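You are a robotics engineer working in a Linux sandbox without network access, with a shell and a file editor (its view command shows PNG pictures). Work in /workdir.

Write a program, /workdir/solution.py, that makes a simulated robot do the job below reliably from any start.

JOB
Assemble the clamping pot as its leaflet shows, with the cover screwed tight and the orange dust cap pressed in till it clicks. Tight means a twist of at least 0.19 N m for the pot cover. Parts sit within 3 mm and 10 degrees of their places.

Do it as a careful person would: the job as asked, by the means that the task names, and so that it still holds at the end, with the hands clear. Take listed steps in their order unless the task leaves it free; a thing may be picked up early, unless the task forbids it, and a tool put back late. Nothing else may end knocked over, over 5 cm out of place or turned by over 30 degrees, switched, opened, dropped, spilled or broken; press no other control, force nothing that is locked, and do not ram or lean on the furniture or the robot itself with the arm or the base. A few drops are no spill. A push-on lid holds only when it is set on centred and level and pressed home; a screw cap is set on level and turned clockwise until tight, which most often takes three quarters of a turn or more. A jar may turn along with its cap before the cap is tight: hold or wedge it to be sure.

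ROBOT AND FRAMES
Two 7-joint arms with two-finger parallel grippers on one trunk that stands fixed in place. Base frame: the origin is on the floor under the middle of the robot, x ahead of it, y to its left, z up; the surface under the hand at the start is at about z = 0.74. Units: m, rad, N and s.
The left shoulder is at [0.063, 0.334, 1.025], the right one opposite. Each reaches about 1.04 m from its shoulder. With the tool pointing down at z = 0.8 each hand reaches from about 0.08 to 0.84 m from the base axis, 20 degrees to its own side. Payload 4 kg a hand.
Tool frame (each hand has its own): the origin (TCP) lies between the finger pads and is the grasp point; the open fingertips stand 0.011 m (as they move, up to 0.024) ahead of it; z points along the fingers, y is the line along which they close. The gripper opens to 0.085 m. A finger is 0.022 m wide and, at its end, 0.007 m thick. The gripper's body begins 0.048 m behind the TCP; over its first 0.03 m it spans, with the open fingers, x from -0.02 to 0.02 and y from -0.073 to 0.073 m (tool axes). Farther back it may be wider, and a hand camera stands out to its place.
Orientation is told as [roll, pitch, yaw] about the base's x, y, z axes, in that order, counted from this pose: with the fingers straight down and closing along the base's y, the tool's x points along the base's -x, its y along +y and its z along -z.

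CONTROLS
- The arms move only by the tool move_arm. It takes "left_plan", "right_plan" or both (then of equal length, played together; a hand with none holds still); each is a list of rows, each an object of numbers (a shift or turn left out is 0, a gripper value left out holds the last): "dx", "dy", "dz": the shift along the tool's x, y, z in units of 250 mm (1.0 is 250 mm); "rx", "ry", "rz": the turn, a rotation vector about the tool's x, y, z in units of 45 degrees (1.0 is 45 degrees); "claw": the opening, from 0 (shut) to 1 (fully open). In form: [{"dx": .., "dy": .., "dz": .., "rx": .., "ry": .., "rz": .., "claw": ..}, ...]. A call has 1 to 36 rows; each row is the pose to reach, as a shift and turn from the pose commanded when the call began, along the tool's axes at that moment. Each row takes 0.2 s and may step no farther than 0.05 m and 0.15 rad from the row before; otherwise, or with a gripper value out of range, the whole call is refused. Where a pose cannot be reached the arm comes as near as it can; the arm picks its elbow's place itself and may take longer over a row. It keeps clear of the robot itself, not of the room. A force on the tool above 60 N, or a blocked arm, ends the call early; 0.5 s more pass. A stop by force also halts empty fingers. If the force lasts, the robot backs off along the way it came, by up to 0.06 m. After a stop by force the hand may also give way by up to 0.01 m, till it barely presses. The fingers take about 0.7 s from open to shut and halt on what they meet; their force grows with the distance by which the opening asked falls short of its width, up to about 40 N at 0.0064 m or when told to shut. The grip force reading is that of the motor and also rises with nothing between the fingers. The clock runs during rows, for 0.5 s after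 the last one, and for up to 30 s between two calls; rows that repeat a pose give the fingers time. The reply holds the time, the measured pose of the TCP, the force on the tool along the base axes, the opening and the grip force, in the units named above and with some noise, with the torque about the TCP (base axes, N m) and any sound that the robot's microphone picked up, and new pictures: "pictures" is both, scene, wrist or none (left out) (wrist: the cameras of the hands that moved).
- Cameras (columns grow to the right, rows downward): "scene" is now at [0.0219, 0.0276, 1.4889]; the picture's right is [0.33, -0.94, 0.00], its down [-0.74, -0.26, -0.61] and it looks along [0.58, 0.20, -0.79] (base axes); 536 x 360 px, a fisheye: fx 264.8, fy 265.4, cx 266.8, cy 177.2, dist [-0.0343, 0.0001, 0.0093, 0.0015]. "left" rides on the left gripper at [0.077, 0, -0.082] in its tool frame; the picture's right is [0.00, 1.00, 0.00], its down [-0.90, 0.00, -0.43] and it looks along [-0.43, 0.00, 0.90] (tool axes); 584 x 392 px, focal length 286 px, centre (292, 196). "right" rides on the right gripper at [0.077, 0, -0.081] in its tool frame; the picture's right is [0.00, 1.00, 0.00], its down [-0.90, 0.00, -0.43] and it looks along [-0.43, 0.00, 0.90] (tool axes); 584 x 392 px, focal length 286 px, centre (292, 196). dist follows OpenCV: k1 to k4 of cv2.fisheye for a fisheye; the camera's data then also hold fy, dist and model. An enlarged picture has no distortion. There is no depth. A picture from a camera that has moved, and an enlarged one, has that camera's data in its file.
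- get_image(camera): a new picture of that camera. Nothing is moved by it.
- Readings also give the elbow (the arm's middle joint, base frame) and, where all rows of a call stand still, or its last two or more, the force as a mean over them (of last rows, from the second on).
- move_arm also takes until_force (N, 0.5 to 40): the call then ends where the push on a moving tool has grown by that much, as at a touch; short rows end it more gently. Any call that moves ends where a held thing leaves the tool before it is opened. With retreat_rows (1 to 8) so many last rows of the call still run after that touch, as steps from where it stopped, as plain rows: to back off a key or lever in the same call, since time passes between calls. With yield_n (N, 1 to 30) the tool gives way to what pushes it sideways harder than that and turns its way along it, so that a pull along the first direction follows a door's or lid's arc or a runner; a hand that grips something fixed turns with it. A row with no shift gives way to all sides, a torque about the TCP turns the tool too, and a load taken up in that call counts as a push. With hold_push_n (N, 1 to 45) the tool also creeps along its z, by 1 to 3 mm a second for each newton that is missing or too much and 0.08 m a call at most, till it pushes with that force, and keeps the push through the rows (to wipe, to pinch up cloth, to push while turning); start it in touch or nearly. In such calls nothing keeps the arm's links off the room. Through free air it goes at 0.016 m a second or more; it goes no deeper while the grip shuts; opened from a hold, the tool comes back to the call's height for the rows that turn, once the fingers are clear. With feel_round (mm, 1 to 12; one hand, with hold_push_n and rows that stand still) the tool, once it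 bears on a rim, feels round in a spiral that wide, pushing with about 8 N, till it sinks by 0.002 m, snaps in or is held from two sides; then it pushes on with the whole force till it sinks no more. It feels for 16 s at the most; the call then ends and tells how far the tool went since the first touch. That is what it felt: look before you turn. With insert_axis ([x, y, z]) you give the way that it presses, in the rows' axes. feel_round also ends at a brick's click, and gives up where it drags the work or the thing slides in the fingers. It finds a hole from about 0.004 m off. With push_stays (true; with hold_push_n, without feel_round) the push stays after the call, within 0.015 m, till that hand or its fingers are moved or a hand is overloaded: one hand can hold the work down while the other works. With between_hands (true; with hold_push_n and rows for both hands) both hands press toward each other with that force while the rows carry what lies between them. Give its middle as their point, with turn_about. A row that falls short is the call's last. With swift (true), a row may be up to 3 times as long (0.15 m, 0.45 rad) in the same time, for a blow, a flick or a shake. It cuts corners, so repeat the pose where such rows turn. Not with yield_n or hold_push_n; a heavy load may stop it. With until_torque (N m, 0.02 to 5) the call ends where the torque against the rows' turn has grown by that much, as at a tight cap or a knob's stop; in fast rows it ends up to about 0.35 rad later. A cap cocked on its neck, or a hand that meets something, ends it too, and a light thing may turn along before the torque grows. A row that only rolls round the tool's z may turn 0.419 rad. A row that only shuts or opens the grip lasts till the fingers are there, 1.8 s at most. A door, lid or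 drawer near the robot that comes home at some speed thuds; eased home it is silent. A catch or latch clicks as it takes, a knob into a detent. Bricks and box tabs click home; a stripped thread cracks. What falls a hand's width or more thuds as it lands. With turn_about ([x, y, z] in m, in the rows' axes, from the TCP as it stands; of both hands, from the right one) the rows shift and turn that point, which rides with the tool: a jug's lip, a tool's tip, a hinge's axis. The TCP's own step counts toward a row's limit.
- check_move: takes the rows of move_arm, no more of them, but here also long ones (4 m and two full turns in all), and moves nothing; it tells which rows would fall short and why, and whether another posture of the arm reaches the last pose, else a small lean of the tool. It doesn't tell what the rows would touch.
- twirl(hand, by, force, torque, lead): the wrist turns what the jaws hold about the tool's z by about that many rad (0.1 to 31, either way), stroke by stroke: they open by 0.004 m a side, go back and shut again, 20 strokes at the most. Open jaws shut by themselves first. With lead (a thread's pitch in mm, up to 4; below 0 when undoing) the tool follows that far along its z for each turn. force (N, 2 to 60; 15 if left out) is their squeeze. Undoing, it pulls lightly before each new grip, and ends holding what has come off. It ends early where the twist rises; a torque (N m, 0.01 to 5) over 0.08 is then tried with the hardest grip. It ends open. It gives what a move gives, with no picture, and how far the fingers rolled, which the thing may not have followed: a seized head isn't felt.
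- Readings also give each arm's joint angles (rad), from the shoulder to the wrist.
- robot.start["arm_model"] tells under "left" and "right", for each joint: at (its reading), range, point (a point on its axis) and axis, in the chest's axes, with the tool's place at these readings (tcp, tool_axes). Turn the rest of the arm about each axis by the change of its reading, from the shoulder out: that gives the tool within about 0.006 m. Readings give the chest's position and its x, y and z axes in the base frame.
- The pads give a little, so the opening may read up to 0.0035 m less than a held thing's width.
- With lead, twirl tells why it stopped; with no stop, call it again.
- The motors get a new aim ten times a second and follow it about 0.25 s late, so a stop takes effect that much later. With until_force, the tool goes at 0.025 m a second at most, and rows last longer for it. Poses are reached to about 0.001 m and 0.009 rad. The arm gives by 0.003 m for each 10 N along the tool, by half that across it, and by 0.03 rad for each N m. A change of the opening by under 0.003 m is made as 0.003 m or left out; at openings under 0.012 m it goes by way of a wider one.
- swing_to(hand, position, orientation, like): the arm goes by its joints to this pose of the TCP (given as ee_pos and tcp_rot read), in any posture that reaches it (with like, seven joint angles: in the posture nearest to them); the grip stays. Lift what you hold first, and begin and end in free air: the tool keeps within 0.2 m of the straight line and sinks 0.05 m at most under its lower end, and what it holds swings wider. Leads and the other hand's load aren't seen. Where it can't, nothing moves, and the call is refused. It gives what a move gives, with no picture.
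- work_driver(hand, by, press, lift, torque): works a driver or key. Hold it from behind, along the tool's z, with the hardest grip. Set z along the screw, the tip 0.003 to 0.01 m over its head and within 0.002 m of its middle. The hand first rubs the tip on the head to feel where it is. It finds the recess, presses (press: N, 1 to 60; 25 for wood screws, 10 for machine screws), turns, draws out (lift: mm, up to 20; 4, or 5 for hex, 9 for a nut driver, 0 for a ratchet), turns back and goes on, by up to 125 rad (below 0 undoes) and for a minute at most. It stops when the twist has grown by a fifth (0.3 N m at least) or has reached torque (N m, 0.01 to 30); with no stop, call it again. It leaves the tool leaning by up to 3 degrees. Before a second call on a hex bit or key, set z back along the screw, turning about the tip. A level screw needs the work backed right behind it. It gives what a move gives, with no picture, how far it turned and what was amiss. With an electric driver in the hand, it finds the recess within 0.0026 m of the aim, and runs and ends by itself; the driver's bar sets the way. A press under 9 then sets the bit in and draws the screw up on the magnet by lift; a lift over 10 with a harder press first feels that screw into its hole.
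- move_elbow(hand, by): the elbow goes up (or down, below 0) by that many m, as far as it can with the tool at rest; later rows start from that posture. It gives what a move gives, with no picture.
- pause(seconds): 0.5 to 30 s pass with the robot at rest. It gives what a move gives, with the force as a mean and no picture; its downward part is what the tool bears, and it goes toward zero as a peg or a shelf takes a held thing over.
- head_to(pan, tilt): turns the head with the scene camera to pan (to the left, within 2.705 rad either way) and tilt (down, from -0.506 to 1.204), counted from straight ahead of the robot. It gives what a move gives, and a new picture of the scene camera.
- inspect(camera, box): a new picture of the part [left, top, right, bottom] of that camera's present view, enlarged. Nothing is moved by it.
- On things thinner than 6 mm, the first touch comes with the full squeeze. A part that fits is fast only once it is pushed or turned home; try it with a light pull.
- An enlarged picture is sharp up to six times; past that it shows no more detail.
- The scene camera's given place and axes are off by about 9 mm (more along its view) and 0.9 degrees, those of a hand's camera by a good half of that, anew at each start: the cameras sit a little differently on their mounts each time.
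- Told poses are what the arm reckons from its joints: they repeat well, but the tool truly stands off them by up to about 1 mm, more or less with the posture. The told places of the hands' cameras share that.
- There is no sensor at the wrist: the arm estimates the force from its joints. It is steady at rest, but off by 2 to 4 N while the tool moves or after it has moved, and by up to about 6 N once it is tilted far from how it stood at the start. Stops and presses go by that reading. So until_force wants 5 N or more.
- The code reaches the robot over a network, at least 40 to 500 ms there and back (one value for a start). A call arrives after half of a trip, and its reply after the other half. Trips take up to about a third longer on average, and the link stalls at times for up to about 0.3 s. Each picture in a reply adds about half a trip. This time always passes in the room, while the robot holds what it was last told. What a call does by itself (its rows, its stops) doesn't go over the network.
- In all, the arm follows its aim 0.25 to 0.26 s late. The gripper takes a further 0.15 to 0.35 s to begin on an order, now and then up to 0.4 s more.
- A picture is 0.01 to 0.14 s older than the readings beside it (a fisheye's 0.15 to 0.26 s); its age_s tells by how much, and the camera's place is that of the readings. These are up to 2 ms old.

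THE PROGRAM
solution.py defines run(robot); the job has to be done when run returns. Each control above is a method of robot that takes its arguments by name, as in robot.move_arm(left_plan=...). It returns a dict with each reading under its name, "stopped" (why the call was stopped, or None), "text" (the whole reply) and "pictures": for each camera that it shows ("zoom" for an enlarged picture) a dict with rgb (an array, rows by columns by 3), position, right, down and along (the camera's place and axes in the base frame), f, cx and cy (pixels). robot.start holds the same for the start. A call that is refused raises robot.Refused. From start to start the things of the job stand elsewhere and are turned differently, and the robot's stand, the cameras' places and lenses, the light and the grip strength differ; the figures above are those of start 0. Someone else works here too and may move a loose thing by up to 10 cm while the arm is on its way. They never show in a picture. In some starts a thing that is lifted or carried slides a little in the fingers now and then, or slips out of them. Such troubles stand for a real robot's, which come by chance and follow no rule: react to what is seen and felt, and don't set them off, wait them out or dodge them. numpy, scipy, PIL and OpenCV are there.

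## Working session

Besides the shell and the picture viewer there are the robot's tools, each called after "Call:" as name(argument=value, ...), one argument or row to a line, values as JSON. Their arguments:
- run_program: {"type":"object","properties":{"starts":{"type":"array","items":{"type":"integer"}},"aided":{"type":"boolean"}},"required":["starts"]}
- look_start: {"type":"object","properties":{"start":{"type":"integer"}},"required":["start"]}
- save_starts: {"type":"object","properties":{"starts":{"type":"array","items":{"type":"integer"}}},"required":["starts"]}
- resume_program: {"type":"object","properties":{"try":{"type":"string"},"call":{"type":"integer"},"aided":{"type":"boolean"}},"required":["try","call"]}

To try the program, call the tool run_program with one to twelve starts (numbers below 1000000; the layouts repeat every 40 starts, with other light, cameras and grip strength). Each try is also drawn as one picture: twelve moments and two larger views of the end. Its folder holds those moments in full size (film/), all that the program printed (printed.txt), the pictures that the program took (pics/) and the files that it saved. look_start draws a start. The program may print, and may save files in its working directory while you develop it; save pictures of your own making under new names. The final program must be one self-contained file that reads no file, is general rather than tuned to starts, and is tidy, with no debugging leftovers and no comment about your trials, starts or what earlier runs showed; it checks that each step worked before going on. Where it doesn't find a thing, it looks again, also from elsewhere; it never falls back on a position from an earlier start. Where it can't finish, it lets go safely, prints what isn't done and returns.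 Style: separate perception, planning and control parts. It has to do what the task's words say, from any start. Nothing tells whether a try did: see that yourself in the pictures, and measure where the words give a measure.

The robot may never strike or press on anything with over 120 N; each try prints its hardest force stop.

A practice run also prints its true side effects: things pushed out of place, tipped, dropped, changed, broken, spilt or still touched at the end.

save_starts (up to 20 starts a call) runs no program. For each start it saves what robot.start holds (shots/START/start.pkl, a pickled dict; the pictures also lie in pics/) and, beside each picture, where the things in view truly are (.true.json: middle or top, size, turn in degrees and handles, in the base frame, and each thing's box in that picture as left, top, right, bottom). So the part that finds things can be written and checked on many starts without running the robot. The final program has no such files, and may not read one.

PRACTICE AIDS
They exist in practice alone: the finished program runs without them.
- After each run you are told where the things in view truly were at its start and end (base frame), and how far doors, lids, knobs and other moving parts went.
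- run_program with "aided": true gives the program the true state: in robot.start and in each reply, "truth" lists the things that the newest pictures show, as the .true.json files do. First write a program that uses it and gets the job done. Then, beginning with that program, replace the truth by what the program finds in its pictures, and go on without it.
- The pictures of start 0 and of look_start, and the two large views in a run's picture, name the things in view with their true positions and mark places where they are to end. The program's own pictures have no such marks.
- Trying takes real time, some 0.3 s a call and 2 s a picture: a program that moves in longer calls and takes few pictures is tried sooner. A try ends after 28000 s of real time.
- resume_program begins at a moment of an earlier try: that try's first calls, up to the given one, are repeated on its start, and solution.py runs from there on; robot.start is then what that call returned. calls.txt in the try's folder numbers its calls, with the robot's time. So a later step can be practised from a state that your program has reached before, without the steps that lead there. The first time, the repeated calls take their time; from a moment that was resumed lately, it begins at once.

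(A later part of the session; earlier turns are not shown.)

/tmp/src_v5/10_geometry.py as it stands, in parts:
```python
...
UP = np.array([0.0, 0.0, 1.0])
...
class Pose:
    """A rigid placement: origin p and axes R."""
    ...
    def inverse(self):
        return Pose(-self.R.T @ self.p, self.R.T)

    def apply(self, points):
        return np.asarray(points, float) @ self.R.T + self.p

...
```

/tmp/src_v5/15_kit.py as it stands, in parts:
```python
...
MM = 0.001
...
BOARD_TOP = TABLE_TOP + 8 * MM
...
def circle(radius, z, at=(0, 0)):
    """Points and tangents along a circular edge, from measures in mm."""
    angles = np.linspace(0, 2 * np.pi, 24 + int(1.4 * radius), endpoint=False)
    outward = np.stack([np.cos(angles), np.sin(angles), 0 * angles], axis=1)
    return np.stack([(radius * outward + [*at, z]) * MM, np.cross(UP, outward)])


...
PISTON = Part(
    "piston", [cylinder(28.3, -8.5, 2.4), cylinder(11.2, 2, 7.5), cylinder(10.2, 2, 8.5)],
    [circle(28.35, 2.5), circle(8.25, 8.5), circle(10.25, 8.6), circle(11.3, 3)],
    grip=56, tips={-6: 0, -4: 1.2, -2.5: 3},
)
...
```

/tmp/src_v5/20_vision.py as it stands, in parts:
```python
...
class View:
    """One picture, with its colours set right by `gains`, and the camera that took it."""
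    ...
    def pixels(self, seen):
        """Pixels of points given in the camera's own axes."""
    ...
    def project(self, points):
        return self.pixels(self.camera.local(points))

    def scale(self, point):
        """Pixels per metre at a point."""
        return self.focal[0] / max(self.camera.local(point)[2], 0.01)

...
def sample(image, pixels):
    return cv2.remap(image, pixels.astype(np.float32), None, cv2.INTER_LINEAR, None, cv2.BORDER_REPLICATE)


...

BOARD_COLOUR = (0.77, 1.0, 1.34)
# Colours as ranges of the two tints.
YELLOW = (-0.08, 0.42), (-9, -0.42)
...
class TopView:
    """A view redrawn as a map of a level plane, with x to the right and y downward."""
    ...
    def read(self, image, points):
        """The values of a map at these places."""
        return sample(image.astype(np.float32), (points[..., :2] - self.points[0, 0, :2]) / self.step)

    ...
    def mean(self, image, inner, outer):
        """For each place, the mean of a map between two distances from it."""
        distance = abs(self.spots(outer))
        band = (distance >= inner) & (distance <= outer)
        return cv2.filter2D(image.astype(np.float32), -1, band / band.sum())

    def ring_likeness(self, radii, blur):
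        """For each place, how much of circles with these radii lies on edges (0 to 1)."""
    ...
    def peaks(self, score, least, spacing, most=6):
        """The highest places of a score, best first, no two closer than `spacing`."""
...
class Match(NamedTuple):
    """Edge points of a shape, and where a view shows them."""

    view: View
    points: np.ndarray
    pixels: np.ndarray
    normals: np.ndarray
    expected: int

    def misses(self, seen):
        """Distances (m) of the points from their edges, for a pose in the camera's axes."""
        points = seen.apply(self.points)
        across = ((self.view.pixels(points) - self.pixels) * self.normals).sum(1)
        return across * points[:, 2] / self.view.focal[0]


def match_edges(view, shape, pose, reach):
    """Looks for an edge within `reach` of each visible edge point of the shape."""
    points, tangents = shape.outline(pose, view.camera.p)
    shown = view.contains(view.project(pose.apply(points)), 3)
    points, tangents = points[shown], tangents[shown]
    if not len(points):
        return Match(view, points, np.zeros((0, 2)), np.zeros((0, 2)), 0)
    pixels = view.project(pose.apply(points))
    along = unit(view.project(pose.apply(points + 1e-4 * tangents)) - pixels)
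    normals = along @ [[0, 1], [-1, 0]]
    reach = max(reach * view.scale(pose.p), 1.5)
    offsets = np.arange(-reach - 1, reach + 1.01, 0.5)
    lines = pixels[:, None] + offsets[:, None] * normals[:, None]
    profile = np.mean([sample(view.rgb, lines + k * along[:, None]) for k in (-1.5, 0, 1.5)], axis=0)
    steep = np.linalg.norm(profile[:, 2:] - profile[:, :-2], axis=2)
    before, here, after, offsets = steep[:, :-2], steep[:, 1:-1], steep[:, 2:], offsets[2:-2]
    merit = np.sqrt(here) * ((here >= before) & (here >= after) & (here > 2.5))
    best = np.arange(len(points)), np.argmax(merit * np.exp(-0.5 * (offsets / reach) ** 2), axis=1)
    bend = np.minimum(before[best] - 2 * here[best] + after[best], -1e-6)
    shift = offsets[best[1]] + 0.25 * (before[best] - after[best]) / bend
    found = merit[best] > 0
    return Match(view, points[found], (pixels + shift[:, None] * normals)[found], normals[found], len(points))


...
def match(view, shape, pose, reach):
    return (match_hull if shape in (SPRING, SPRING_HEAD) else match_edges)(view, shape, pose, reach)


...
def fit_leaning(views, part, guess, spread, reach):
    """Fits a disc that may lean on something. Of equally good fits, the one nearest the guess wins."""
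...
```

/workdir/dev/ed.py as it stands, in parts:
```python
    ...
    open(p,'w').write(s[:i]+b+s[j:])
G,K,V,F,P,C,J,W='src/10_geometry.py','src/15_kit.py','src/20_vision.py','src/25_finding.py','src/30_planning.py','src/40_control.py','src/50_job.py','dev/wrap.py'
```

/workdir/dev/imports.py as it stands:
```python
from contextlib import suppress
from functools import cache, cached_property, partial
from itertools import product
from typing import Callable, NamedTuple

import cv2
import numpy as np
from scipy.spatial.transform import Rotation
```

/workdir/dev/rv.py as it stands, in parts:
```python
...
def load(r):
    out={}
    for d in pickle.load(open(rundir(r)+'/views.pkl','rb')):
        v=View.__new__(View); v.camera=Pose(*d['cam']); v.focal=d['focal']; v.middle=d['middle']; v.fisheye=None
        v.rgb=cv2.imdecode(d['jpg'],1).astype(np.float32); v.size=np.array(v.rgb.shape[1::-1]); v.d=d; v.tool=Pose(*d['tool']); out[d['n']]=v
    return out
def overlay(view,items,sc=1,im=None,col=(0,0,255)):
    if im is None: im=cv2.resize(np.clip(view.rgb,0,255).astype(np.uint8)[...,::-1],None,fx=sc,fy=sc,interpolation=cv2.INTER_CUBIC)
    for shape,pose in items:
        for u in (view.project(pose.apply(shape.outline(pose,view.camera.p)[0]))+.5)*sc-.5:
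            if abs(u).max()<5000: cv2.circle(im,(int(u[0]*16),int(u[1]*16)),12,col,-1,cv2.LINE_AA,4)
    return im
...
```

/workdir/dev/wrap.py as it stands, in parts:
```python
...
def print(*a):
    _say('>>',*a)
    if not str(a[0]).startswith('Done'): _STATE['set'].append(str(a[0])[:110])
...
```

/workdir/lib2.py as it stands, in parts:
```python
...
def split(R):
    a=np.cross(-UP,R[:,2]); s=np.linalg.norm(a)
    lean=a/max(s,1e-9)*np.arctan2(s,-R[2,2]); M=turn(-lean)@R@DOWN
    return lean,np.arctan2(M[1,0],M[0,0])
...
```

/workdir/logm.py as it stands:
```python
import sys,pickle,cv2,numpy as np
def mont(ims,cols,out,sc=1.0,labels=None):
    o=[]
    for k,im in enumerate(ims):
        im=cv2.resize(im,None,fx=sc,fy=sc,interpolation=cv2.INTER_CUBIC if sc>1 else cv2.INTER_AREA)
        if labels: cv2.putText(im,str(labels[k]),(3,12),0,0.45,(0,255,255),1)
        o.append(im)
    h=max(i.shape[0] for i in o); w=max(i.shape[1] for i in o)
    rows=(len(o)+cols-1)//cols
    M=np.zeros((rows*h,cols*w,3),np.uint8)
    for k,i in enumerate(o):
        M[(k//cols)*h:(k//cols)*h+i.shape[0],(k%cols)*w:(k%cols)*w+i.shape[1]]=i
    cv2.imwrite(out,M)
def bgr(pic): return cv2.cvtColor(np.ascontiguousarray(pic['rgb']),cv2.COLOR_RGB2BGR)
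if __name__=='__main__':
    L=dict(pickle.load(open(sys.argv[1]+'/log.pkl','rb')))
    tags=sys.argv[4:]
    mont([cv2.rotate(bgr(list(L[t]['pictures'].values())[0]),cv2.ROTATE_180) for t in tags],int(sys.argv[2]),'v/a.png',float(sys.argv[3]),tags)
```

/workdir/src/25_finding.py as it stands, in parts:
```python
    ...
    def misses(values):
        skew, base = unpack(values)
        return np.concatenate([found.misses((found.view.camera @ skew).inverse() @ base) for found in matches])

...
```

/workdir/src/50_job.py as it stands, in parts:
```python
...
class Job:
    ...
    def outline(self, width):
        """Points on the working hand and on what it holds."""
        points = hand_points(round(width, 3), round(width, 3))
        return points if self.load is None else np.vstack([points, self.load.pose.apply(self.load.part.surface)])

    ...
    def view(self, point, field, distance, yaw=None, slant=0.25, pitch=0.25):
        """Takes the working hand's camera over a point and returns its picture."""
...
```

```bash
cd /workdir && cat src/15_kit.py && cat src/50_job.py
```

```text
# ======================================================================================
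# The kit: shapes and measures
# ======================================================================================

MM = 0.001
TABLE_TOP = 0.740
BOARD_TOP = TABLE_TOP + 8 * MM
LEAFLET_WIDTH, LEAFLET_HEIGHT = 0.43, 0.265


class Prism(NamedTuple):
    """An upright box with rounded corners; with no half sides it is a cylinder."""

    low: float
    high: float
    radius: float = 0.0
    half: tuple = (0.0, 0.0)
    at: tuple = (0.0, 0.0)
    yaw: float = 0.0

    def aside(self, points):
        """Signed distance of points from the prism as seen from above."""
        x, y = points[..., 0] - self.at[0], points[..., 1] - self.at[1]
        cos, sin = np.cos(self.yaw), np.sin(self.yaw)
        u, v = abs(cos * x + sin * y) - self.half[0], abs(cos * y - sin * x) - self.half[1]
        outside = np.hypot(np.maximum(u, 0), np.maximum(v, 0))
        return outside + np.minimum(np.maximum(u, v), 0) - self.radius

    def holds(self, points, depth):
        z = points[..., 2]
        return (self.aside(points) < -depth) & (z > self.low + depth) & (z < self.high - depth)

    def placed(self, pose):
        """An upright prism round this one, once it is moved to the pose (exact if that is level)."""
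        ends = pose.apply([[*self.at, self.low], [*self.at, self.high]])
        sag = self.radius * np.sin(pose.tilt)
        heights = ends[:, 2].min() - sag, ends[:, 2].max() + sag
        middle = tuple(ends[:, :2].mean(0))
        if pose.tilt < 0.01:
            return Prism(*heights, self.radius, self.half, middle, self.yaw + pose.yaw)
        rounding = self.radius * np.cos(pose.tilt)
        half = gap(*ends) / 2, self.radius - rounding
        return Prism(*heights, rounding, half, middle, bearing(pose.axis))


def cylinder(radius, low, high, at=(0, 0)):
    """A cylinder from measures in mm."""
    return Prism(low * MM, high * MM, radius * MM, at=(at[0] * MM, at[1] * MM))


def box(half, low, high, at=(0, 0)):
    """A box from measures in mm."""
    return Prism(low * MM, high * MM, 0.0, (half[0] * MM, half[1] * MM), (at[0] * MM, at[1] * MM))


def circle(radius, z, at=(0, 0)):
    """Points and tangents along a circular edge, from measures in mm."""
    angles = np.linspace(0, 2 * np.pi, 24 + int(1.4 * radius), endpoint=False)
    outward = np.stack([np.cos(angles), np.sin(angles), 0 * angles], axis=1)
    return np.stack([(radius * outward + [*at, z]) * MM, np.cross(UP, outward)])


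def rectangle(half, z, at=(0, 0), per_side=16):
    """Points and tangents along the edges of a level rectangle, from measures in mm."""
    corners = np.array([(1, 1, 0), (-1, 1, 0), (-1, -1, 0), (1, -1, 0)]) * [*half, 0] + [*at, z]
    sides = [np.linspace(corners[k - 1], corners[k], per_side, endpoint=False) * MM for k in range(4)]
    return np.hstack([np.stack([side, unit(np.gradient(side, axis=0))]) for side in sides])


class Shape:
    """A solid body, the hollows in it, and the sharp edges that a camera can find on it."""

    def __init__(self, body, edges, hollows=()):
        self.body, self.edges, self.hollows = body, np.hstack(edges), hollows

    def edges_from(self, eye, up):
        return self.edges

    def outline(self, pose, eye):
        """Points and tangents of the edges that can be seen from `eye`, in the shape's axes."""
        eye = pose.local(eye)
        edges = self.edges_from(eye, UP @ pose.R)
        steps = np.array([1, 2, 4, 7, 10, 14, 19, 25, 35]) * MM
        sight = edges[0] + steps[:, None, None] * unit(eye - edges[0])
        hidden = np.any([prism.holds(sight, 0.15 * MM) for prism in self.body], axis=(0, 1))
        return edges[:, ~hidden]


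class Part(Shape):
    """A loose, round part. Its origin is its middle and its z axis is its axis.

    `grip` is its width where it is held (mm). `tips` gives the heights (mm) at which the
    fingertips may stand on it, each with a cost for how poorly they then hold.
    """

    def __init__(self, name, body, edges, grip, tips, hollows=()):
        super().__init__(body, edges, hollows)
        self.name, self.grip, self.tips = name, grip * MM, tips
        self.radius = max(prism.radius for prism in body)
        self.half_height = max(prism.high for prism in body)
        self.small = self.radius < 10 * MM
        self.ledge = max((prism.high for prism in body if prism.radius > self.grip / 2 + MM), default=-self.half_height)
        self.rims = [np.vstack([circle(prism.radius / MM, z / MM)[0] for z in prism[:2]]) for prism in body]
        self.surface = np.vstack(self.rims)

    def stance(self, axes):
        """The height of the middle over a level support, for the part turned like this."""
        return -float((self.surface @ axes[2]).min())


class Ball(Part):
    """A mirror ball. Its edges are its contour and the image of the horizon on it."""

    def edges_from(self, eye, up):
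        sight = unit(eye)
        ring = self.edges[0] / self.radius
        contour = ring @ turn(arc_between(UP, sight)).T
        horizon = unit(sight + ring @ turn(arc_between(UP, up)).T - 0.15 * up)
        loops = [np.stack([loop, np.roll(loop, 1, 0) - np.roll(loop, -1, 0)]) for loop in (contour, horizon)]
        return np.hstack(loops) * self.radius

    def outline(self, pose, eye):
        return self.edges_from(pose.local(eye), UP @ pose.R)


CORNERS = np.array([(1, 1), (-1, 1), (-1, -1), (1, -1)])
SPRING_POCKETS = 15 * CORNERS
BALL_POCKETS = [20.1 * heading(k * 2 * np.pi / 3)[:2] for k in range(3)]
PINS = 44 * CORNERS[1::2]
RACKS = [((17, 87.5), (45, 212.5)), ((13, 65), (-5, 215)), ((20, 20), (-85, -150))]

# The base and the board share their origin: the middle of the base's underside.
BASE = Shape(
    body=[box((55, 55), 0, 11.5), cylinder(33, 11, 21), cylinder(31.4, 11, 22), cylinder(7.5, 22, 46.5),
          cylinder(6, 22, 48)],
    edges=[rectangle((55, 55), 0.3), rectangle((55.1, 55.1), 11.2), circle(31.4, 22.2), circle(6, 48),
           *(circle(7, 21.9, at) for at in SPRING_POCKETS), *(circle(3, 11.4, at) for at in PINS)],
    hollows=[cylinder(7, 13, 22, at) for at in SPRING_POCKETS],
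)
BOARD_SLAB = box((149, 339), -8, 0, (-30, 0))
BOARD = Shape(
    body=[BOARD_SLAB, *(box(half, 0, 12, at) for half, at in RACKS)],
    edges=[rectangle(half, 11.9, at) for half, at in RACKS],
    hollows=[*(cylinder(7, 4, 12, (45, 145 + 45 * k)) for k in range(4)),
             *(cylinder(6, 8, 12, (-5, 170 + 45 * k)) for k in range(3)), cylinder(10.6, 4, 12, (-85, -150))],
)

SPRING = Part(
    "spring", [cylinder(6, -11, 11)],
    [circle(5.95, 9.5), circle(5.95, -9.5), circle(5.2, 11), circle(5.2, -11)],
    grip=12, tips={2.5: 0, 4.5: 1.5, 6.5: 4},
)
SPRING_HEAD = Shape([cylinder(6, 4, 11)], [circle(5.95, 9.5), circle(5.95, 4), circle(5.2, 11)])
PISTON = Part(
    "piston", [cylinder(28.3, -8.5, 2.4), cylinder(11.2, 2, 7.5), cylinder(10.2, 2, 8.5)],
    [circle(28.35, 2.5), circle(8.25, 8.5), circle(10.25, 8.6), circle(11.3, 3)],
    grip=56, tips={-6: 0, -4: 1.2, -2.5: 3},
)
CAGE = Part(
    "cage", [cylinder(28.8, -5.5, 4.9), cylinder(28.3, -5.5, 5.5)],
    [circle(28.4, 5.5), circle(11.9, 5.5), *(circle(6.8, 5.5, at) for at in BALL_POCKETS)],
    grip=58, tips={-3: 0, -0.5: 1.2, 1.5: 3}, hollows=[cylinder(6.8, -1.5, 5.5, at) for at in BALL_POCKETS],
)
BALL = Ball("ball", [cylinder(6, -6, 6)], [circle(6, 0)], grip=12, tips={-3: 0, -4.5: 1})
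COVER = Part(
    "cover", [cylinder(38, -35, 19), cylinder(36, -35, 21), cylinder(24.9, 21, 35)],
    [circle(10.2, 35.2), circle(24.9, 35.2), circle(36.1, 21.2), circle(38.1, 18.8)],
    grip=51.5, tips={23.5: 0, 26: 1.5},
)
CAP = Part(
    "dust cap", [cylinder(8.7, -11.5, 0), cylinder(10, -9.7, 11.5), cylinder(11, -1, 10.5), cylinder(15, -3, -0.5)],
    [circle(10, 12), circle(11, 10.5), circle(15, -0.4), circle(15.15, -2.8), circle(10, -9.7)],
    grip=22, tips={2: 0, 4: 1.5},
)
# The angles from upright at which a part rests once it has fallen over.
FALLEN_TILTS = {SPRING: [np.radians(90)], CAP: [np.radians(53), np.radians(110)]}

# Where the middles of the parts belong (m): in the base's axes, the balls in the cage's.
SPRING_SEATS = [Pose(np.r_[at, 24] * MM) for at in SPRING_POCKETS]
PISTON_SEAT = Pose([0, 0, 43.5 * MM])
CAGE_SEAT = Pose([0, 0, 51.5 * MM])
BALL_SEATS = [Pose(np.r_[at, 4.5] * MM) for at in BALL_POCKETS]
COVER_SET_ON = Pose([0, 0, 52 * MM])
COVER_SEAT = Pose([0, 0, 47 * MM])
CAP_SET_IN = Pose([0, 0, 87 * MM])
CAP_SEAT = Pose([0, 0, 85.5 * MM])
THREAD_PITCH_MM = 1.5
# ======================================================================================
# The job
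# ======================================================================================

# Where the hands' cameras look for parts, in the base's axes: first over the board, then round it.
NEAR_SPOTS = [(0.06, -0.2), (-0.11, -0.2), (-0.03, 0.0), (-0.11, 0.23), (0.07, 0.23)]
FAR_SPOTS = [(0.17, 0.2), (0.05, 0.4), (-0.12, 0.4), (-0.2, 0.2), (-0.2, -0.1), (-0.05, -0.36), (0.12, -0.05)]
# Where they look, from low down and in which direction, for a ball that has rolled under something.
LOW_SPOTS = [(0.19, 0.24, 0), (0.19, 0.17, 0.3), (0.2, 0.3, -0.5), (0.2, 0.1, 0.5), (0.2, 0.22, 0.4), (0.22, 0.37, 0)]
# Where they look last, so that each place on the table is seen from several sides.
LAST_SPOTS = [(0.22, 0.18), (0.22, 0.36), *((x, y) for y in np.linspace(0.4, -0.32, 5) for x in (0.1, -0.02, -0.14))]
SAFE_HEIGHT = TABLE_TOP + 0.09
TIGHT_TORQUE = 0.35


class Job:
    """Assembles the pot step by step, checking each step by touch and by eye."""

    def __init__(self, robot):
        self.robot = robot
        self.arms = [Arm(robot, "right"), Arm(robot, "left")]
        self.arm, self.bench = self.arms[0], None
        self.load, self.pot_unchecked = None, False

    # ---- Getting about

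    def use(self, arm):
        """Makes an arm the working one; the other goes out of the way."""
        if arm is not self.arm:
            self.withdraw()
            self.arm = arm

    def withdraw(self):
        if not self.arm.parked:
            if self.bench:
                self.travel(self.arm.rest, FULL_OPENING)
            self.arm.park()

    def outline(self, width):
        """Points on the working hand and on what it holds."""
        points = hand_points(round(width, 3), round(width, 3))
        return points if self.load is None else np.vstack([points, self.load.pose.apply(self.load.part.surface)])

    def travel(self, goal, width=None):
        """Takes the working hand to a pose over the top of everything known."""
        arm, solids = self.arm, self.bench.solids()
        points = np.vstack([self.outline(arm.width), self.outline(width or arm.width)])
        step, above = (0.025, 0.012) if self.load or gap(arm.aim.p, goal.p) < 0.1 else (0.038, 0.05)
        arm.follow(plan_route(arm.reach, solids, arm.aim, goal, points, step, above), width)

    # ---- Looking

    def view(self, point, field, distance, yaw=None, slant=0.25, pitch=0.25):
        """Takes the working hand's camera over a point and returns its picture."""
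        yaw = self.arm.reach.azimuth(point) + np.pi if yaw is None else yaw
        tool = plan_view(self.arm, self.bench.solids(), point, distance, yaw, slant, pitch)
        if tool is None:
            raise Setback(f"the {self.arm.side} camera can't be brought over {np.round(point, 2)}")
        self.travel(tool, FULL_OPENING)
        return self.arm.look(point, field)

    def nearest_arm(self, point):
        return min(self.arms, key=lambda arm: gap(arm.reach.shoulder, point) + 0.04 * arm.parked)

    def survey(self, point):
        """Takes a wide look at the loose parts round a point."""
        self.use(self.nearest_arm(point))
        view = self.view(np.r_[point[:2], BOARD_TOP], 0.40, 0.35, yaw=np.pi)
        self.bench.update(view)
        return view

    def look_down(self, point, part):
        """Takes a close look from above; returns it with the parts of a kind that it shows.

        Where looks from straight above came to nothing, it looks aslant.
        """
        aslant = 0.15 * min(self.bench.blanks_at(point), 2)
        view = self.view(point, 0.18, 0.2 + part.half_height, pitch=0.25 - aslant)
        fresh = self.bench.update(view, point[2] - part.half_height)
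        return view, sorted((seen for seen in fresh if seen.part is part), key=lambda seen: gap(seen.pose.p, point))

    def look_under(self, point, yaw):
        """Looks from low down for a ball that is hidden from above, and returns it or None."""
        plan = plan_low_view(self.arms, self.bench.solids(), point, yaw)
        if plan is None:
            return None
        self.use(plan[0])
        self.travel(plan[1], FULL_OPENING)
        seen = find_tucked_ball(self.arm.look(point, 0.2), self.bench, point)
        return seen and find_tucked_ball(self.arm.look(seen.pose.p, 0.09), self.bench, seen.pose.p)

    def scour(self, point, part):
        """Takes a wide look round a point and, if a ball is missing, close ones at all that might be one."""
        view = self.survey(point)
        for seen in find_balls(view, self.bench, BOARD_TOP, strictness=0.6) if part is BALL else []:
            if gap(seen.pose.p, point) < 0.12 and gap(seen.pose.p, self.bench.base.p) > COVER.radius:
                self.look_down(seen.pose.p, BALL)

    def search(self, part):
        """The loose parts of a kind, looked for all over the bench if none is known."""
        base = self.bench.base
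        spots = [base.apply([*spot, 0]) for spot in NEAR_SPOTS + FAR_SPOTS]
        low_spots = [(base.apply([x, y, 0]), base.yaw + yaw) for x, y, yaw in LOW_SPOTS if part is BALL]
        last_spots = [base.apply([*spot, 0]) for spot in LAST_SPOTS]
        while not any(seen.part is part for seen in self.bench.loose):
            if spots:
                with suppress(Setback):
                    self.survey(spots.pop(0))
            elif low_spots:
                self.uncover(*low_spots.pop(0))
            elif last_spots:
                with suppress(Setback):
                    self.scour(last_spots.pop(0), part)
            else:
                raise Unfinished(f"no loose {part.name} is to be found")
        return [seen for seen in self.bench.loose if seen.part is part]

    # ---- Getting ready

    def prepare(self):
        """Finds the board, sets both hands' cameras right on the base and looks over the parts."""
        for arm in self.arms:
            arm.park()
        for pan, tilt in [(-0.1, 0.85), (0.3, 0.85), (-0.5, 0.85), (0.0, 0.6), (0.0, 1.1), (0.8, 0.8), (-0.9, 0.8)]:
            picture = self.robot.head_to(pan=pan, tilt=tilt)["pictures"]["scene"]
            scene = View(picture, colour_gains(picture["rgb"]))
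            rough = find_board(scene)
            if rough:
                break
        else:
            raise Unfinished("the board is not to be found")
        self.bench = Bench(rough, find_leaflet(scene, rough))
        bases, views = [], []
< truncated lines 321-357 >
...en.lies, gap(seen.pose.p, seat.p)))
        moves = (plan_next_move(self.bench, self.arms, seen, seat) for seen in known)
        move = next(filter(None, moves), None)
        seen = move.seen if move and move.seen.part is part else known[0]
        self.use(move.arm if move else self.nearest_arm(seen.pose.p))
        from_above, found = self.look_down(seen.pose.p, part)
        if not found:
            self.bench.loose = [other for other in self.bench.loose if other is not seen]
            self.bench.blanks.append(seen.pose.p)
            self.survey(seen.pose.p)
            raise Setback(f"the {part.name} is no longer where it was")
        if gap(found[0].pose.p, seen.pose.p) > 0.03:
            from_above, found = self.look_down(found[0].pose.p, part)
        seen = found[0] if found else seen
        self.bench.clutter = find_clutter(from_above, self.bench, seen)
        move = self.close_in(seen, seat, from_above)
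        if move.opening:
            self.take(move)
            self.put(move)
        else:
            self.push(move)

    def close_in(self, seen, seat, from_above):
        """Hovers over the part to be moved next until a look from there confirms the plan."""
        move = None
        for _ in range(4):
            move = move or plan_next_move(self.bench, self.arms, seen, seat)
            if move is None and self.bench.clutter:
                self.bench.clutter = []
                continue
            if move is None:
                raise Setback(f"there is no way to take the {seen.part.name}")
            if move.arm is not self.arm:
                self.use(move.arm)
                from_above = self.view(move.seen.pose.p, 0.18, 0.2 + move.seen.part.half_height)
            part, points = move.seen.part, hand_points(move.opening, move.opening)
            self.travel(raised_clear(self.bench.solids(), move.pick, points, 0.02, 0.04), move.opening)
            close_up = self.arm.look(move.seen.pose.p + UP * 0.6 * part.half_height, 0.045 + 3 * part.radius)
            measured = measure(from_above, close_up, self.bench, move.seen)
            half_hidden = self.bench.misses_like(move.pick) > 1 and gap(measured.pose.p, move.seen.pose.p) < 2 * MM
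            if measured.quality < (0.1 if half_hidden else 0.35):
                self.bench.misses.append(move.pick)
                raise Setback(f"the {part.name} doesn't look as it did from above")
            move.seen.pose = measured.pose
            earlier, move = move, move.replan()
            move = move and move._replace(final=earlier.final)
            if move and angle_between(move.pick.R, earlier.pick.R) < 0.4 and gap(move.pick.p, earlier.pick.p) < 0.012:
                return move
        raise Setback(f"no steady plan to take the {seen.part.name}")

    def uncover(self, point, yaw):
        """If a ball lies under a fold of cloth near a point, sweeps it out with the fold and lays that back."""
        seen = self.look_under(point, yaw)
        plan = seen and plan_uncovering(self.bench, self.arms, seen.pose.p, yaw)
        if not plan:
            return
        arm, (pinch, *way) = plan
        self.use(arm)
        self.travel(pinch.raised(0.06), CLOTH_OPENING)
        with suppress(Setback):
            arm.feel_to(pinch.p[2], 3 * MM, 8)
            arm.shut_slowly()
            for pose in way:
                if arm.play(between(arm.reach, arm.aim, pose, 4 * MM), until_force=12):
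                    break
        arm.set_fingers(CLOTH_OPENING / 2)
        arm.rise(0.05)
        if not self.look_down(seen.pose.p - 0.035 * heading(yaw), BALL)[1]:
            raise Setback("the ball doesn't show in front of the cloth")

    def descend(self, move):
        """Brings the fingers, opened for a move, down beside its part."""
        arm, part, tool = self.arm, move.seen.part, move.pick
        above = raised_clear(self.bench.solids(), tool, hand_points(move.opening, part.grip), 8 * MM, 0.008)
        self.bench.misses.append(move.pick)
        arm.go(above.at_height(arm.aim.p[2]), width=move.opening)
        arm.go(above)
        arm.home_in(above)
        arm.feel_to(tool.p[2], 2 * MM, 7)
        if arm.pose.p[2] > tool.p[2] + 2 * MM:
            raise Setback(f"the fingers met something over the {part.name}")

    def push(self, move):
        """Slowly pushes the part of a move ahead of the shut fingertips."""
        arm = self.arm
        self.descend(move)
        blocked = arm.play(between(arm.reach, arm.aim, move.place, 3 * MM), until_force=10)
        move.seen.pose = move.goal.shifted((arm.pose.p - move.place.p) * [1, 1, 0])
        if blocked:
            raise Setback(f"the {move.seen.part.name} can't be pushed on")
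        arm.rise(0.03)

    def take(self, move):
        """Grips the part of a move and lifts it clear."""
        arm, part = self.arm, move.seen.part
        self.descend(move)
        arm.set_fingers(0.0)
        closed_to, held = arm.width, between_pads(arm.pose.inverse() @ move.seen.pose)
        if abs(closed_to - part.grip) > 3 * MM:
            arm.set_fingers(move.opening)
            raise Setback(f"the fingers closed to {closed_to / MM:.0f} mm on the {part.name}")
        self.bench.remove(move.seen)
        self.bench.misses = []
        self.load = Sighting(part, held)
        self.lift(0.015)

    def lift(self, by):
        """Lifts the load, but lets it go if it holds fast."""
        part = self.load.part
        if self.arm.feel_to(self.arm.aim.p[2] + by, 4 * MM, 12):
            self.let_go()
            raise Setback(f"the {part.name} holds fast")

    def put(self, move):
        """Carries the held part to the goal of a move and lets it go there."""
        part = self.load.part
        self.pot_unchecked |= move.final
        for _ in range(3):
            place = self.hover_over(move.goal, move.place)
            if self.lower_to(place, feel_round=move.final and part is not BALL) or not move.final:
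                break
            self.lift(0.012)
        else:
            raise Setback(f"the {part.name} doesn't go into its place")
        self.let_go()

    def hover_over(self, goal, place):
        """Holds the load just over its goal, as it now sits in the fingers; returns where the tool must go."""
        arm, part, solids = self.arm, self.load.part, self.bench.solids()
        place = tool_for(goal, place, self.load.pose, part)
        self.travel(raised_clear(solids, place, self.outline(part.grip), 0.014, 0.008))
        for _ in range(3):
            if arm.width < part.grip - 4 * MM:
                raise Setback(f"the {part.name} slipped out of the fingers")
            view = arm.look((arm.pose @ self.load.pose).p + UP * 0.5 * part.half_height, 0.035 + 3 * part.radius)
            held, quality = measure_in_hand(view, part, arm.pose, self.load.pose)
            slid = np.linalg.norm(held.p - self.load.pose.p) + 0.02 * angle_between(held.R, self.load.pose.R)
            if quality > 0.35:
                self.load.pose = held
            place = tool_for(goal, place, self.load.pose, part)
            above = raised_clear(solids, place, self.outline(part.grip), 0.008, 0.005)
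            if slid < 1.5 * MM or quality <= 0.35:
                break
            self.travel(above.raised(0.003))
        arm.home_in(above)
        return place

    def lower_to(self, place, feel_round):
        """Lowers the load until it rests. Returns whether it got as deep as it should."""
        arm, part, z = self.arm, self.load.part, place.p[2]
        if arm.aim.p[2] > z + 0.02 and not arm.feel_to(z + 0.0125, 3 * MM, 7):
            arm.home_in(place.raised(0.0125))
        beyond = 0.0 if part is BALL else 3 * MM
        arm.feel_to(z - beyond, 1.2 * MM, 6)
        if arm.pose.p[2] > z + 2.5 * MM and feel_round:
            arm.play([arm.aim] * 2, hold_push_n=8, feel_round=4)
            arm.aim = arm.pose
            arm.feel_to(z - beyond, 1.2 * MM, 6)
        return arm.pose.p[2] < z + 2.5 * MM

    def let_go(self):
        """Opens the fingers a little and draws them off the part."""
        arm, part = self.arm, self.load.part
        self.bench.loose.append(Sighting(part, arm.pose @ self.load.pose))
        self.load = None
        arm.set_fingers(parting_width(part))
        arm.rise(0.03, step=0.006)

    def recover(self):
        """After a setback: puts down what is still held, or looks where it fell, and frees the hand."""
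        arm = self.arm
        if self.load and arm.width > self.load.part.grip - 4 * MM:
            held = Sighting(self.load.part, arm.pose @ self.load.pose)
            self.lower_to(self.hover_over(plan_put_down(self.bench, arm, held), arm.aim), feel_round=False)
            self.let_go()
        elif self.load:
            self.load = None
            arm.rise(0.03)
            self.survey(arm.pose.p)
        elif not arm.parked and arm.aim.p[2] < SAFE_HEIGHT + 0.03:
            arm.rise(0.04)

    def attempt(self, step, tries=4):
        """Runs a step, and runs it again after a setback."""
        for _ in range(tries):
            try:
                return step()
            except Setback as setback:
                reason = str(setback)
                print(f"Setback: {reason}")
                with suppress(Setback):
                    self.recover()
                if isinstance(setback, Cramped) and not self.load:
                    with suppress(Setback):
                        self.withdraw()
        raise Unfinished(reason)

    # ---- The steps of the leaflet

    def empty_seats(self, part, seats):
        """Looks into the pot and returns the seats in which no such part sits as it should."""
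        self.bench.fitted = [seen for seen in self.bench.fitted if seen.part is not part]
        view, found = self.look_down(np.mean([seat.p for seat in seats], axis=0), part)
        for seen in found:
            if part is SPRING and not seen.lies:
                seen.pose = centre_on_head(view, seen.pose)
        empty = []
        for seat in seats:
            sitting = [seen for seen in found if sits_in(seen, seat)]
            if sitting:
                self.bench.note_fitted(sitting[0], seat)
            else:
                empty.append(seat)
        self.pot_unchecked = False
        return empty

    def fit(self, part, seats, drop=0.0):
        """Fills seats with parts of one kind, each let go from `drop` above its seat."""
        empty, pot = list(seats), self.bench.base.p

        def advance():
            in_pot = any(seen.part is part and gap(seen.pose.p, pot) < 0.035 for seen in self.bench.loose)
            if in_pot or self.pot_unchecked:
                empty[:] = self.empty_seats(part, seats)
            if empty:
                self.bring(part, empty[0].raised(drop))

        for _ in range(5 * len(seats) + 4):
            self.attempt(advance, tries=8)
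            if not empty:
                return
        raise Unfinished(f"the {part.name} doesn't stay in its place")

    def fit_springs(self):
        self.fit(SPRING, [self.bench.base @ seat for seat in SPRING_SEATS])

    def fit_piston(self):
        self.fit(PISTON, [self.bench.base @ PISTON_SEAT])

    def fit_cage(self):
        self.fit(CAGE, [self.bench.base @ CAGE_SEAT])

    def fit_balls(self):
        cage = next(seen.pose for seen in self.bench.fitted if seen.part is CAGE)
        self.fit(BALL, [cage @ seat for seat in BALL_SEATS], drop=5 * MM)

    def screw_on_cover(self):
        self.fit(COVER, [self.bench.base @ COVER_SET_ON])
        self.attempt(self.tighten)

    def stand_over(self, tips, width):
        """Brings the upright hand's fingertips to a point on the pot's axis, from above."""
        self.use(min(self.arms, key=lambda arm: max(gap(arm.reach.shoulder, tips), 0.68) + 0.005 * arm.parked))
        tool = Pose(tips + UP * tip_ahead(width), attitude(self.arm.reach.azimuth(tips) + np.pi))
        self.travel(tool.raised(0.025), width + 0.014 * (width > 0))
        self.arm.home_in(tool.raised(0.016))
        self.arm.feel_to(tool.p[2], 2 * MM, 7)

    def height_over(self, part, seat):
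        """Draws the hand off a part and looks how high that stands over its seat."""
        self.arm.rise(0.03)
        self.arm.set_fingers(FULL_OPENING)
        return height_over(self.arm.look(seat.p + UP * 0.7 * part.half_height, 0.035 + 3 * part.radius), part, seat)

    def tighten(self):
        """Turns the cover, which is set on, until it is tight; a cocked one is turned back."""
        seat, tips = self.bench.base @ COVER_SEAT, self.bench.base.apply(COVER_SET_ON.p + UP * 24 * MM)
        self.stand_over(tips, COVER.grip)
        rolled = self.arm.twirl(36.0, TIGHT_TORQUE)
        self.arm.set_fingers(COVER.grip + 0.014)
        height = self.height_over(COVER, seat)
        if rolled is None:
            raise Setback("the cover doesn't get tight")
        if rolled < 4 * np.pi if height is None else height > 2.5 * MM:
            self.stand_over(tips, COVER.grip)
            self.arm.twirl(-rolled - 1.0, 2 * TIGHT_TORQUE)
            self.arm.set_fingers(COVER.grip + 0.014)
            raise Setback("the cover jams before it is down")
        next(seen for seen in self.bench.fitted if seen.part is COVER).pose = seat

    def press_in_cap(self):
        for arm in self.arms:
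            arm.heard = ""
        self.fit(CAP, [self.bench.base @ CAP_SET_IN])
        self.attempt(self.press)

    def press(self):
        """Presses the dust cap, which is set in, with the shut fingertips until it clicks."""
        seat = self.bench.base @ CAP_SEAT
        self.stand_over(seat.p + UP * (CAP.half_height + 3 * MM), 0.0)
        self.arm.play(between(self.arm.reach, self.arm.aim, self.arm.aim.raised(-0.022), 0.7 * MM), until_force=22)
        self.arm.go(self.arm.aim.at_height(self.arm.pose.p[2] + 3 * MM))
        height = self.height_over(CAP, seat)
        if not any("snap" in arm.heard for arm in self.arms) and (height is None or height > 0.6 * MM):
            raise Setback("the dust cap doesn't click in")

    def finish(self):
        """Leaves nothing in the hands, and the hands clear of the work."""
        with suppress(Setback):
            self.recover()
        with suppress(Setback):
            self.withdraw()


def run(robot):
    job = Job(robot)
    steps = [
        ("find the base on its board", job.prepare),
        ("put the four springs into the base", job.fit_springs),
        ("put the piston on the post", job.fit_piston),
        ("put the cage on the piston", job.fit_cage),
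        ("put the three balls into the cage", job.fit_balls),
        ("screw the cover tight", job.screw_on_cover),
        ("press the dust cap in", job.press_in_cap),
    ]
    try:
        while steps:
            steps[0][1]()
            print(f"Done: {steps.pop(0)[0]}.")
    except (Unfinished, Setback) as reason:
        print(f"Not done: {'; '.join(name for name, _ in steps)} ({reason}).")
    job.finish()
```

```bash
cd /workdir && python dev/t_431.py; cat runs/092_start431/printed.txt
```

```text
['007', '010', '034', '036'] [[0.984 1.    1.043]
 [0.985 1.    1.043]
 [0.952 1.    1.064]
 [0.95  1.    1.065]]
051 [0.767 0.152 1.098] at [0.754 0.284] ring 0.96 tint 1.00 -> q 0.50 tilt 0.13 z 0.752
206 [0.768 0.152 1.098] at [0.754 0.284] ring 0.96 tint 1.00 -> q 0.50 tilt 0.13 z 0.753
208 [0.827 0.134 1.095] at [0.757 0.282] ring 0.75 tint 1.00 -> q 0.62 tilt 0.14 z 0.750
210 [0.748 0.323 1.098] at [0.754 0.291] ring 0.95 tint 1.00 -> q 0.46 tilt 0.00 z 0.755
232 [0.798 0.322 1.098] at [0.756 0.29 ] ring 0.97 tint 1.00 -> q 0.47 tilt 0.00 z 0.754
234 [0.678 0.324 1.098] at [0.751 0.291] ring 0.96 tint 1.00 -> q 0.49 tilt 0.00 z 0.753
238 [0.798 0.142 1.097] at [0.755 0.283] ring 0.96 tint 1.00 -> q 0.59 tilt 0.13 z 0.752
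240 [0.678 0.143 1.098] at [0.75  0.283] ring 0.96 tint 1.00 -> q 0.55 tilt 0.13 z 0.750
Done: find the base on its board.
Done: put the four springs into the base.
Not done: put the piston on the post; put the cage on the piston; put the three balls into the cage; screw the cover tight; press the dust cap in (no loose piston is to be found).
```

```bash
cd /workdir && cat > dev/t_431b.py <<'E'
exec(open('/workdir/dev/rv.py').read().split("if __name__")[0])
import json
D='runs/092_start431/pics/'; P=np.array([.756,.286,.756])
ims=[];lab=[]
for n in ('051','208','210','238'):
    f=D+n+'_zoom.png'; d=json.load(open(f[:-3]+'json')); d['rgb']=raw=cv2.imread(f)[...,::-1]; v=View(d,1.0)
    c=v.project(P); s=v.scale(P)
    pix=v.project(P+circle(19,0)[0]); vals=raw[pix[:,1].astype(int),pix[:,0].astype(int)]
    print(n,raw.shape,'px/mm',s*MM,vals.min(0),np.median(vals,0),vals.max(0))
    crop=cv2.getRectSubPix(np.ascontiguousarray(raw[...,::-1]),(130,130),tuple(map(float,c)))
    ims.append(cv2.resize(crop,None,fx=3,fy=3,interpolation=cv2.INTER_NEAREST)); lab.append(n)
    ims.append(cv2.resize(np.uint8(np.clip((crop.astype(float)-215)*6.3,0,255)),None,fx=3,fy=3,interpolation=cv2.INTER_NEAREST)); lab.append(n)
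mont(ims,4,'/workdir/v/a.png',1.0,lab)
E
python dev/t_431b.py; sed -n '/def prepare/,/def close_in/p' src/50_job.py | head -60
```

```text
051 (392, 584, 3) px/mm 1.5287847165506097 [253 254 254] [255. 255. 255.] [255 255 255]
208 (392, 584, 3) px/mm 1.5229382220343046 [253 253 253] [255. 255. 255.] [255 255 255]
210 (392, 584, 3) px/mm 1.5441687814899874 [253 253 253] [255. 255. 255.] [255 255 255]
238 (392, 584, 3) px/mm 1.5003551162801196 [253 254 254] [255. 255. 255.] [255 255 255]
    def prepare(self):
        """Finds the board, sets both hands' cameras right on the base and looks over the parts."""
        for arm in self.arms:
            arm.park()
        for pan, tilt in [(-0.1, 0.85), (0.3, 0.85), (-0.5, 0.85), (0.0, 0.6), (0.0, 1.1), (0.8, 0.8), (-0.9, 0.8)]:
            picture = self.robot.head_to(pan=pan, tilt=tilt)["pictures"]["scene"]
            scene = View(picture, colour_gains(picture["rgb"]))
            rough = find_board(scene)
            if rough:
                break
        else:
            raise Unfinished("the board is not to be found")
        self.bench = Bench(rough, find_leaflet(scene, rough))
        bases, views = [], []
        for arm in self.arms:
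            bases.append(self.attempt(lambda: self.calibrate(arm)))
            self.bench.base = Pose(bases[0].p, self.bench.base.R)
            arm.offset = bases[-1].p - bases[0].p
            arm.aim = arm.pose
            for spot in NEAR_SPOTS:
                if (spot[1] > 0) == (arm.side == "left"):
                    views.append(self.attempt(lambda: self.survey(self.bench.base.apply([*spot, 0]))))
        self.bench.base, _ = fit_pose(views, BOARD, self.bench.base, [0, 0, 0, 0, 0, 0.03], 6 * MM)

    def calibrate(self, arm):
        """Corrects an arm's camera and returns where that arm finds the base."""
        self.use(arm)
        arm.skew, views, poses = Pose(), [], []
        boss = self.bench.base.p + UP * 22 * MM
        arm.gains = arm.gains * gains_by_board(self.view(boss, 0.4, 0.28), self.bench.base)
        for field, distance, twist, slant, pitch in [(0.3, 0.28, 0, 0.25, 0.25), (0.2, 0.2, 0, 0.25, 0.25),
                                                     (0.18, 0.19, -1.9, 0.45, 0), (0.18, 0.18, 0, 0.45, 0),
                                                     (0.18, 0.19, 1.9, 0.45, 0)]:
            view = self.view(boss, field, distance, arm.reach.azimuth(boss) + np.pi + twist, slant, pitch)
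            pose = find_base(view, self.bench.base)
            if pose:
                boss = boss if views else view.along_ray(pose.p + UP * 22 * MM, boss[2])
                views.append(view)
                poses.append(pose)
        if len(views) < 4:
            raise Setback("the base is not seen clearly")
        arm.skew, base, quality = calibrate(views, poses)
        if quality < 0.6:
            raise Setback("the views of the base disagree")
        return base

    # ---- Moving one part

    def bring(self, part, seat):
        """Makes one move towards a loose part's being in a seat."""
        known = sorted(self.search(part), key=lambda seen: (seen.lies, gap(seen.pose.p, seat.p)))
        moves = (plan_next_move(self.bench, self.arms, seen, seat) for seen in known)
        move = next(filter(None, moves), None)
        seen = move.seen if move and move.seen.part is part else known[0]
        self.use(move.arm if move else self.nearest_arm(seen.pose.p))
        from_above, found = self.look_down(seen.pose.p, part)
        if not found:
            self.bench.loose = [other for other in self.bench.loose if other is not seen]
            self.bench.blanks.append(seen.pose.p)
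            self.survey(seen.pose.p)
```

View /workdir/v/a.png

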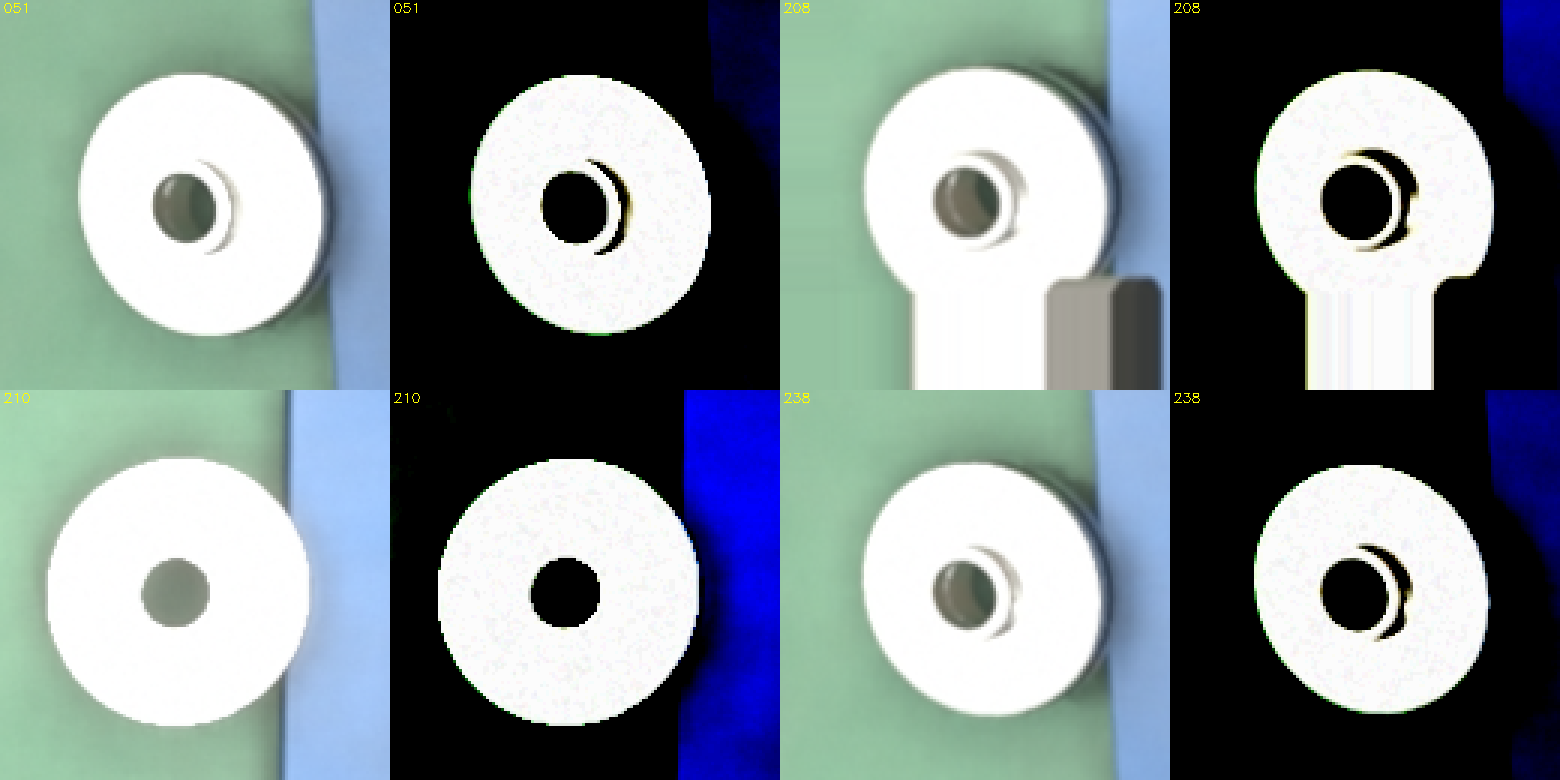

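```bash
cd /workdir && rm -rf /tmp/src_v6 && cp -r src /tmp/src_v6 && python - <<'E'
p='src/20_vision.py'; s=open(p).read()
s=s.replace('''    """Edge points of a shape, and where a view shows them."""

    view: View
    points: np.ndarray
    pixels: np.ndarray
    normals: np.ndarray
    expected: int
''','''    """Edge points of a shape, where a view shows them, and how many it ought to show."""

    view: View
    points: np.ndarray
    pixels: np.ndarray
    normals: np.ndarray
    expected: float
''')
s=s.replace('''    """Looks for an edge within `reach` of each visible edge point of the shape."""''','''    """Looks for an edge within `reach` of each visible edge point of the shape; in glare, one is hardly expected."""''')
s=s.replace('''    return Match(view, points[found], (pixels + shift[:, None] * normals)[found], normals[found], len(points))
''','''    expected = len(points) - 0.85 * np.sum(~found & (sample(view.rgb, pixels[None])[0, :, 1] > GLARE))
    return Match(view, points[found], (pixels + shift[:, None] * normals)[found], normals[found], expected)
''')
s=s.replace('''BOARD_COLOUR = (0.77, 1.0, 1.34)
''','''GLARE = 248
BOARD_COLOUR = (0.77, 1.0, 1.34)
''')
open(p,'w').write(s)
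E
python dev/t_431.py; ls runs | wc -l; ls runs/092_start431/pics | wc -l; du -sh runs
```

```text
['007', '010', '034', '036'] [[0.984 1.    1.043]
 [0.985 1.    1.043]
 [0.952 1.    1.064]
 [0.95  1.    1.065]]
051 [0.767 0.152 1.098] at [0.754 0.284] ring 0.96 tint 1.00 -> q 0.67 tilt 0.13 z 0.753
206 [0.768 0.152 1.098] at [0.754 0.284] ring 0.96 tint 1.00 -> q 0.69 tilt 0.13 z 0.753
208 [0.827 0.134 1.095] at [0.757 0.282] ring 0.75 tint 1.00 -> q 0.74 tilt 0.14 z 0.750
210 [0.748 0.323 1.098] at [0.754 0.291] ring 0.95 tint 1.00 -> q 0.80 tilt 0.00 z 0.755
232 [0.798 0.322 1.098] at [0.756 0.29 ] ring 0.97 tint 1.00 -> q 0.82 tilt 0.00 z 0.754
234 [0.678 0.324 1.098] at [0.751 0.291] ring 0.96 tint 1.00 -> q 0.79 tilt 0.00 z 0.753
238 [0.798 0.142 1.097] at [0.755 0.283] ring 0.96 tint 1.00 -> q 0.77 tilt 0.13 z 0.752
240 [0.678 0.143 1.098] at [0.75  0.283] ring 0.96 tint 1.00 -> q 0.68 tilt 0.13 z 0.751
414
142
13G	runs
```

```bash
cd /workdir && cat > dev/t_431c.py <<'E'
exec(open('/workdir/dev/rv.py').read().split("if __name__")[0])
import json
D='runs/092_start431/pics/'; P=np.array([.756,.286,.756])
ims=[];lab=[]
for n in ('051','208','210','240'):
    f=D+n+'_zoom.png'; d=json.load(open(f[:-3]+'json')); d['rgb']=raw=cv2.imread(f)[...,::-1]; v=View(d,np.array([.95,1,1.065]))
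    top=TopView(v,BOARD_TOP+11*MM,.8*MM); sc=top.ring_likeness([28.4*MM],1.5*MM)*(np.linalg.norm(top.points-P,axis=-1)<.03)
    p=top.peaks(sc,.02,.028,most=1)[0]
    pose,q=fit_leaning([v],PISTON,Pose(p-UP*2.5*MM),[6*MM,6*MM,8*MM],4*MM)
    m=match(v,PISTON,pose,.5*MM); e=m.misses(v.camera.inverse()@pose); tol=.2*MM+.5/v.scale(pose.p)
    r=np.hypot(*m.points[:,:2].T)/MM; allp=PISTON.outline(pose,v.camera.p)[0]; ra=np.hypot(*allp[:,:2].T)/MM
    g=sample(v.rgb,v.project(pose.apply(allp))[None])[0,:,1]
    print(n,'q',round(q,2),'tol',round(tol/MM,2),pose.p.round(4))
    for R in (28.35,8.25,10.25,11.3):
        k=abs(r-R)<.1; ka=abs(ra-R)<.1
        print('  r',R,'of',ka.sum(),'found',k.sum(),'ok',(abs(e[k])<tol).sum(),'mean miss',np.round(e[k].mean()/MM,2) if k.any() else None,'glare',(g[ka]>248).sum(),(g[ka]>240).sum())
    im=overlay(v,[(PISTON,pose)],5); c=(v.project(P)+.5)*5
    ims.append(cv2.getRectSubPix(im,(600,600),tuple(map(float,c)))); lab.append(n)
mont(ims,2,'/workdir/v/a.png',.8,lab)
E
python dev/t_431c.py
```

```text
051 q 0.67 tol 0.53 [0.7534 0.2852 0.7525]
  r 28.35 of 63 found 63 ok 63 mean miss 0.0 glare 0 0
  r 8.25 of 35 found 24 ok 0 mean miss 0.82 glare 17 23
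  r 10.25 of 38 found 16 ok 16 mean miss 0.01 glare 24 25
  r 11.3 of 22 found 7 ok 0 mean miss 0.86 glare 22 22
208 q 0.73 tol 0.53 [0.7551 0.2851 0.7503]
  r 28.35 of 63 found 47 ok 43 mean miss -0.07 glare 11 11
  r 8.25 of 35 found 29 ok 17 mean miss 0.53 glare 5 14
  r 10.25 of 38 found 21 ok 21 mean miss 0.12 glare 20 21
  r 11.3 of 21 found 14 ok 5 mean miss 0.62 glare 17 17
210 q 0.8 tol 0.53 [0.754  0.2897 0.7546]
  r 28.35 of 63 found 63 ok 63 mean miss 0.01 glare 0 0
  r 8.25 of 35 found 16 ok 10 mean miss 0.44 glare 20 25
  r 10.25 of 38 found 0 ok 0 mean miss None glare 38 38
  r 11.3 of 23 found 0 ok 0 mean miss None glare 23 23
240 q 0.68 tol 0.52 [0.7513 0.2857 0.7506]
  r 28.35 of 63 found 63 ok 62 mean miss -0.01 glare 0 0
  r 8.25 of 35 found 25 ok 6 mean miss 0.67 glare 12 19
  r 10.25 of 38 found 17 ok 17 mean miss 0.01 glare 22 23
  r 11.3 of 21 found 16 ok 1 mean miss 0.91 glare 21 21
```

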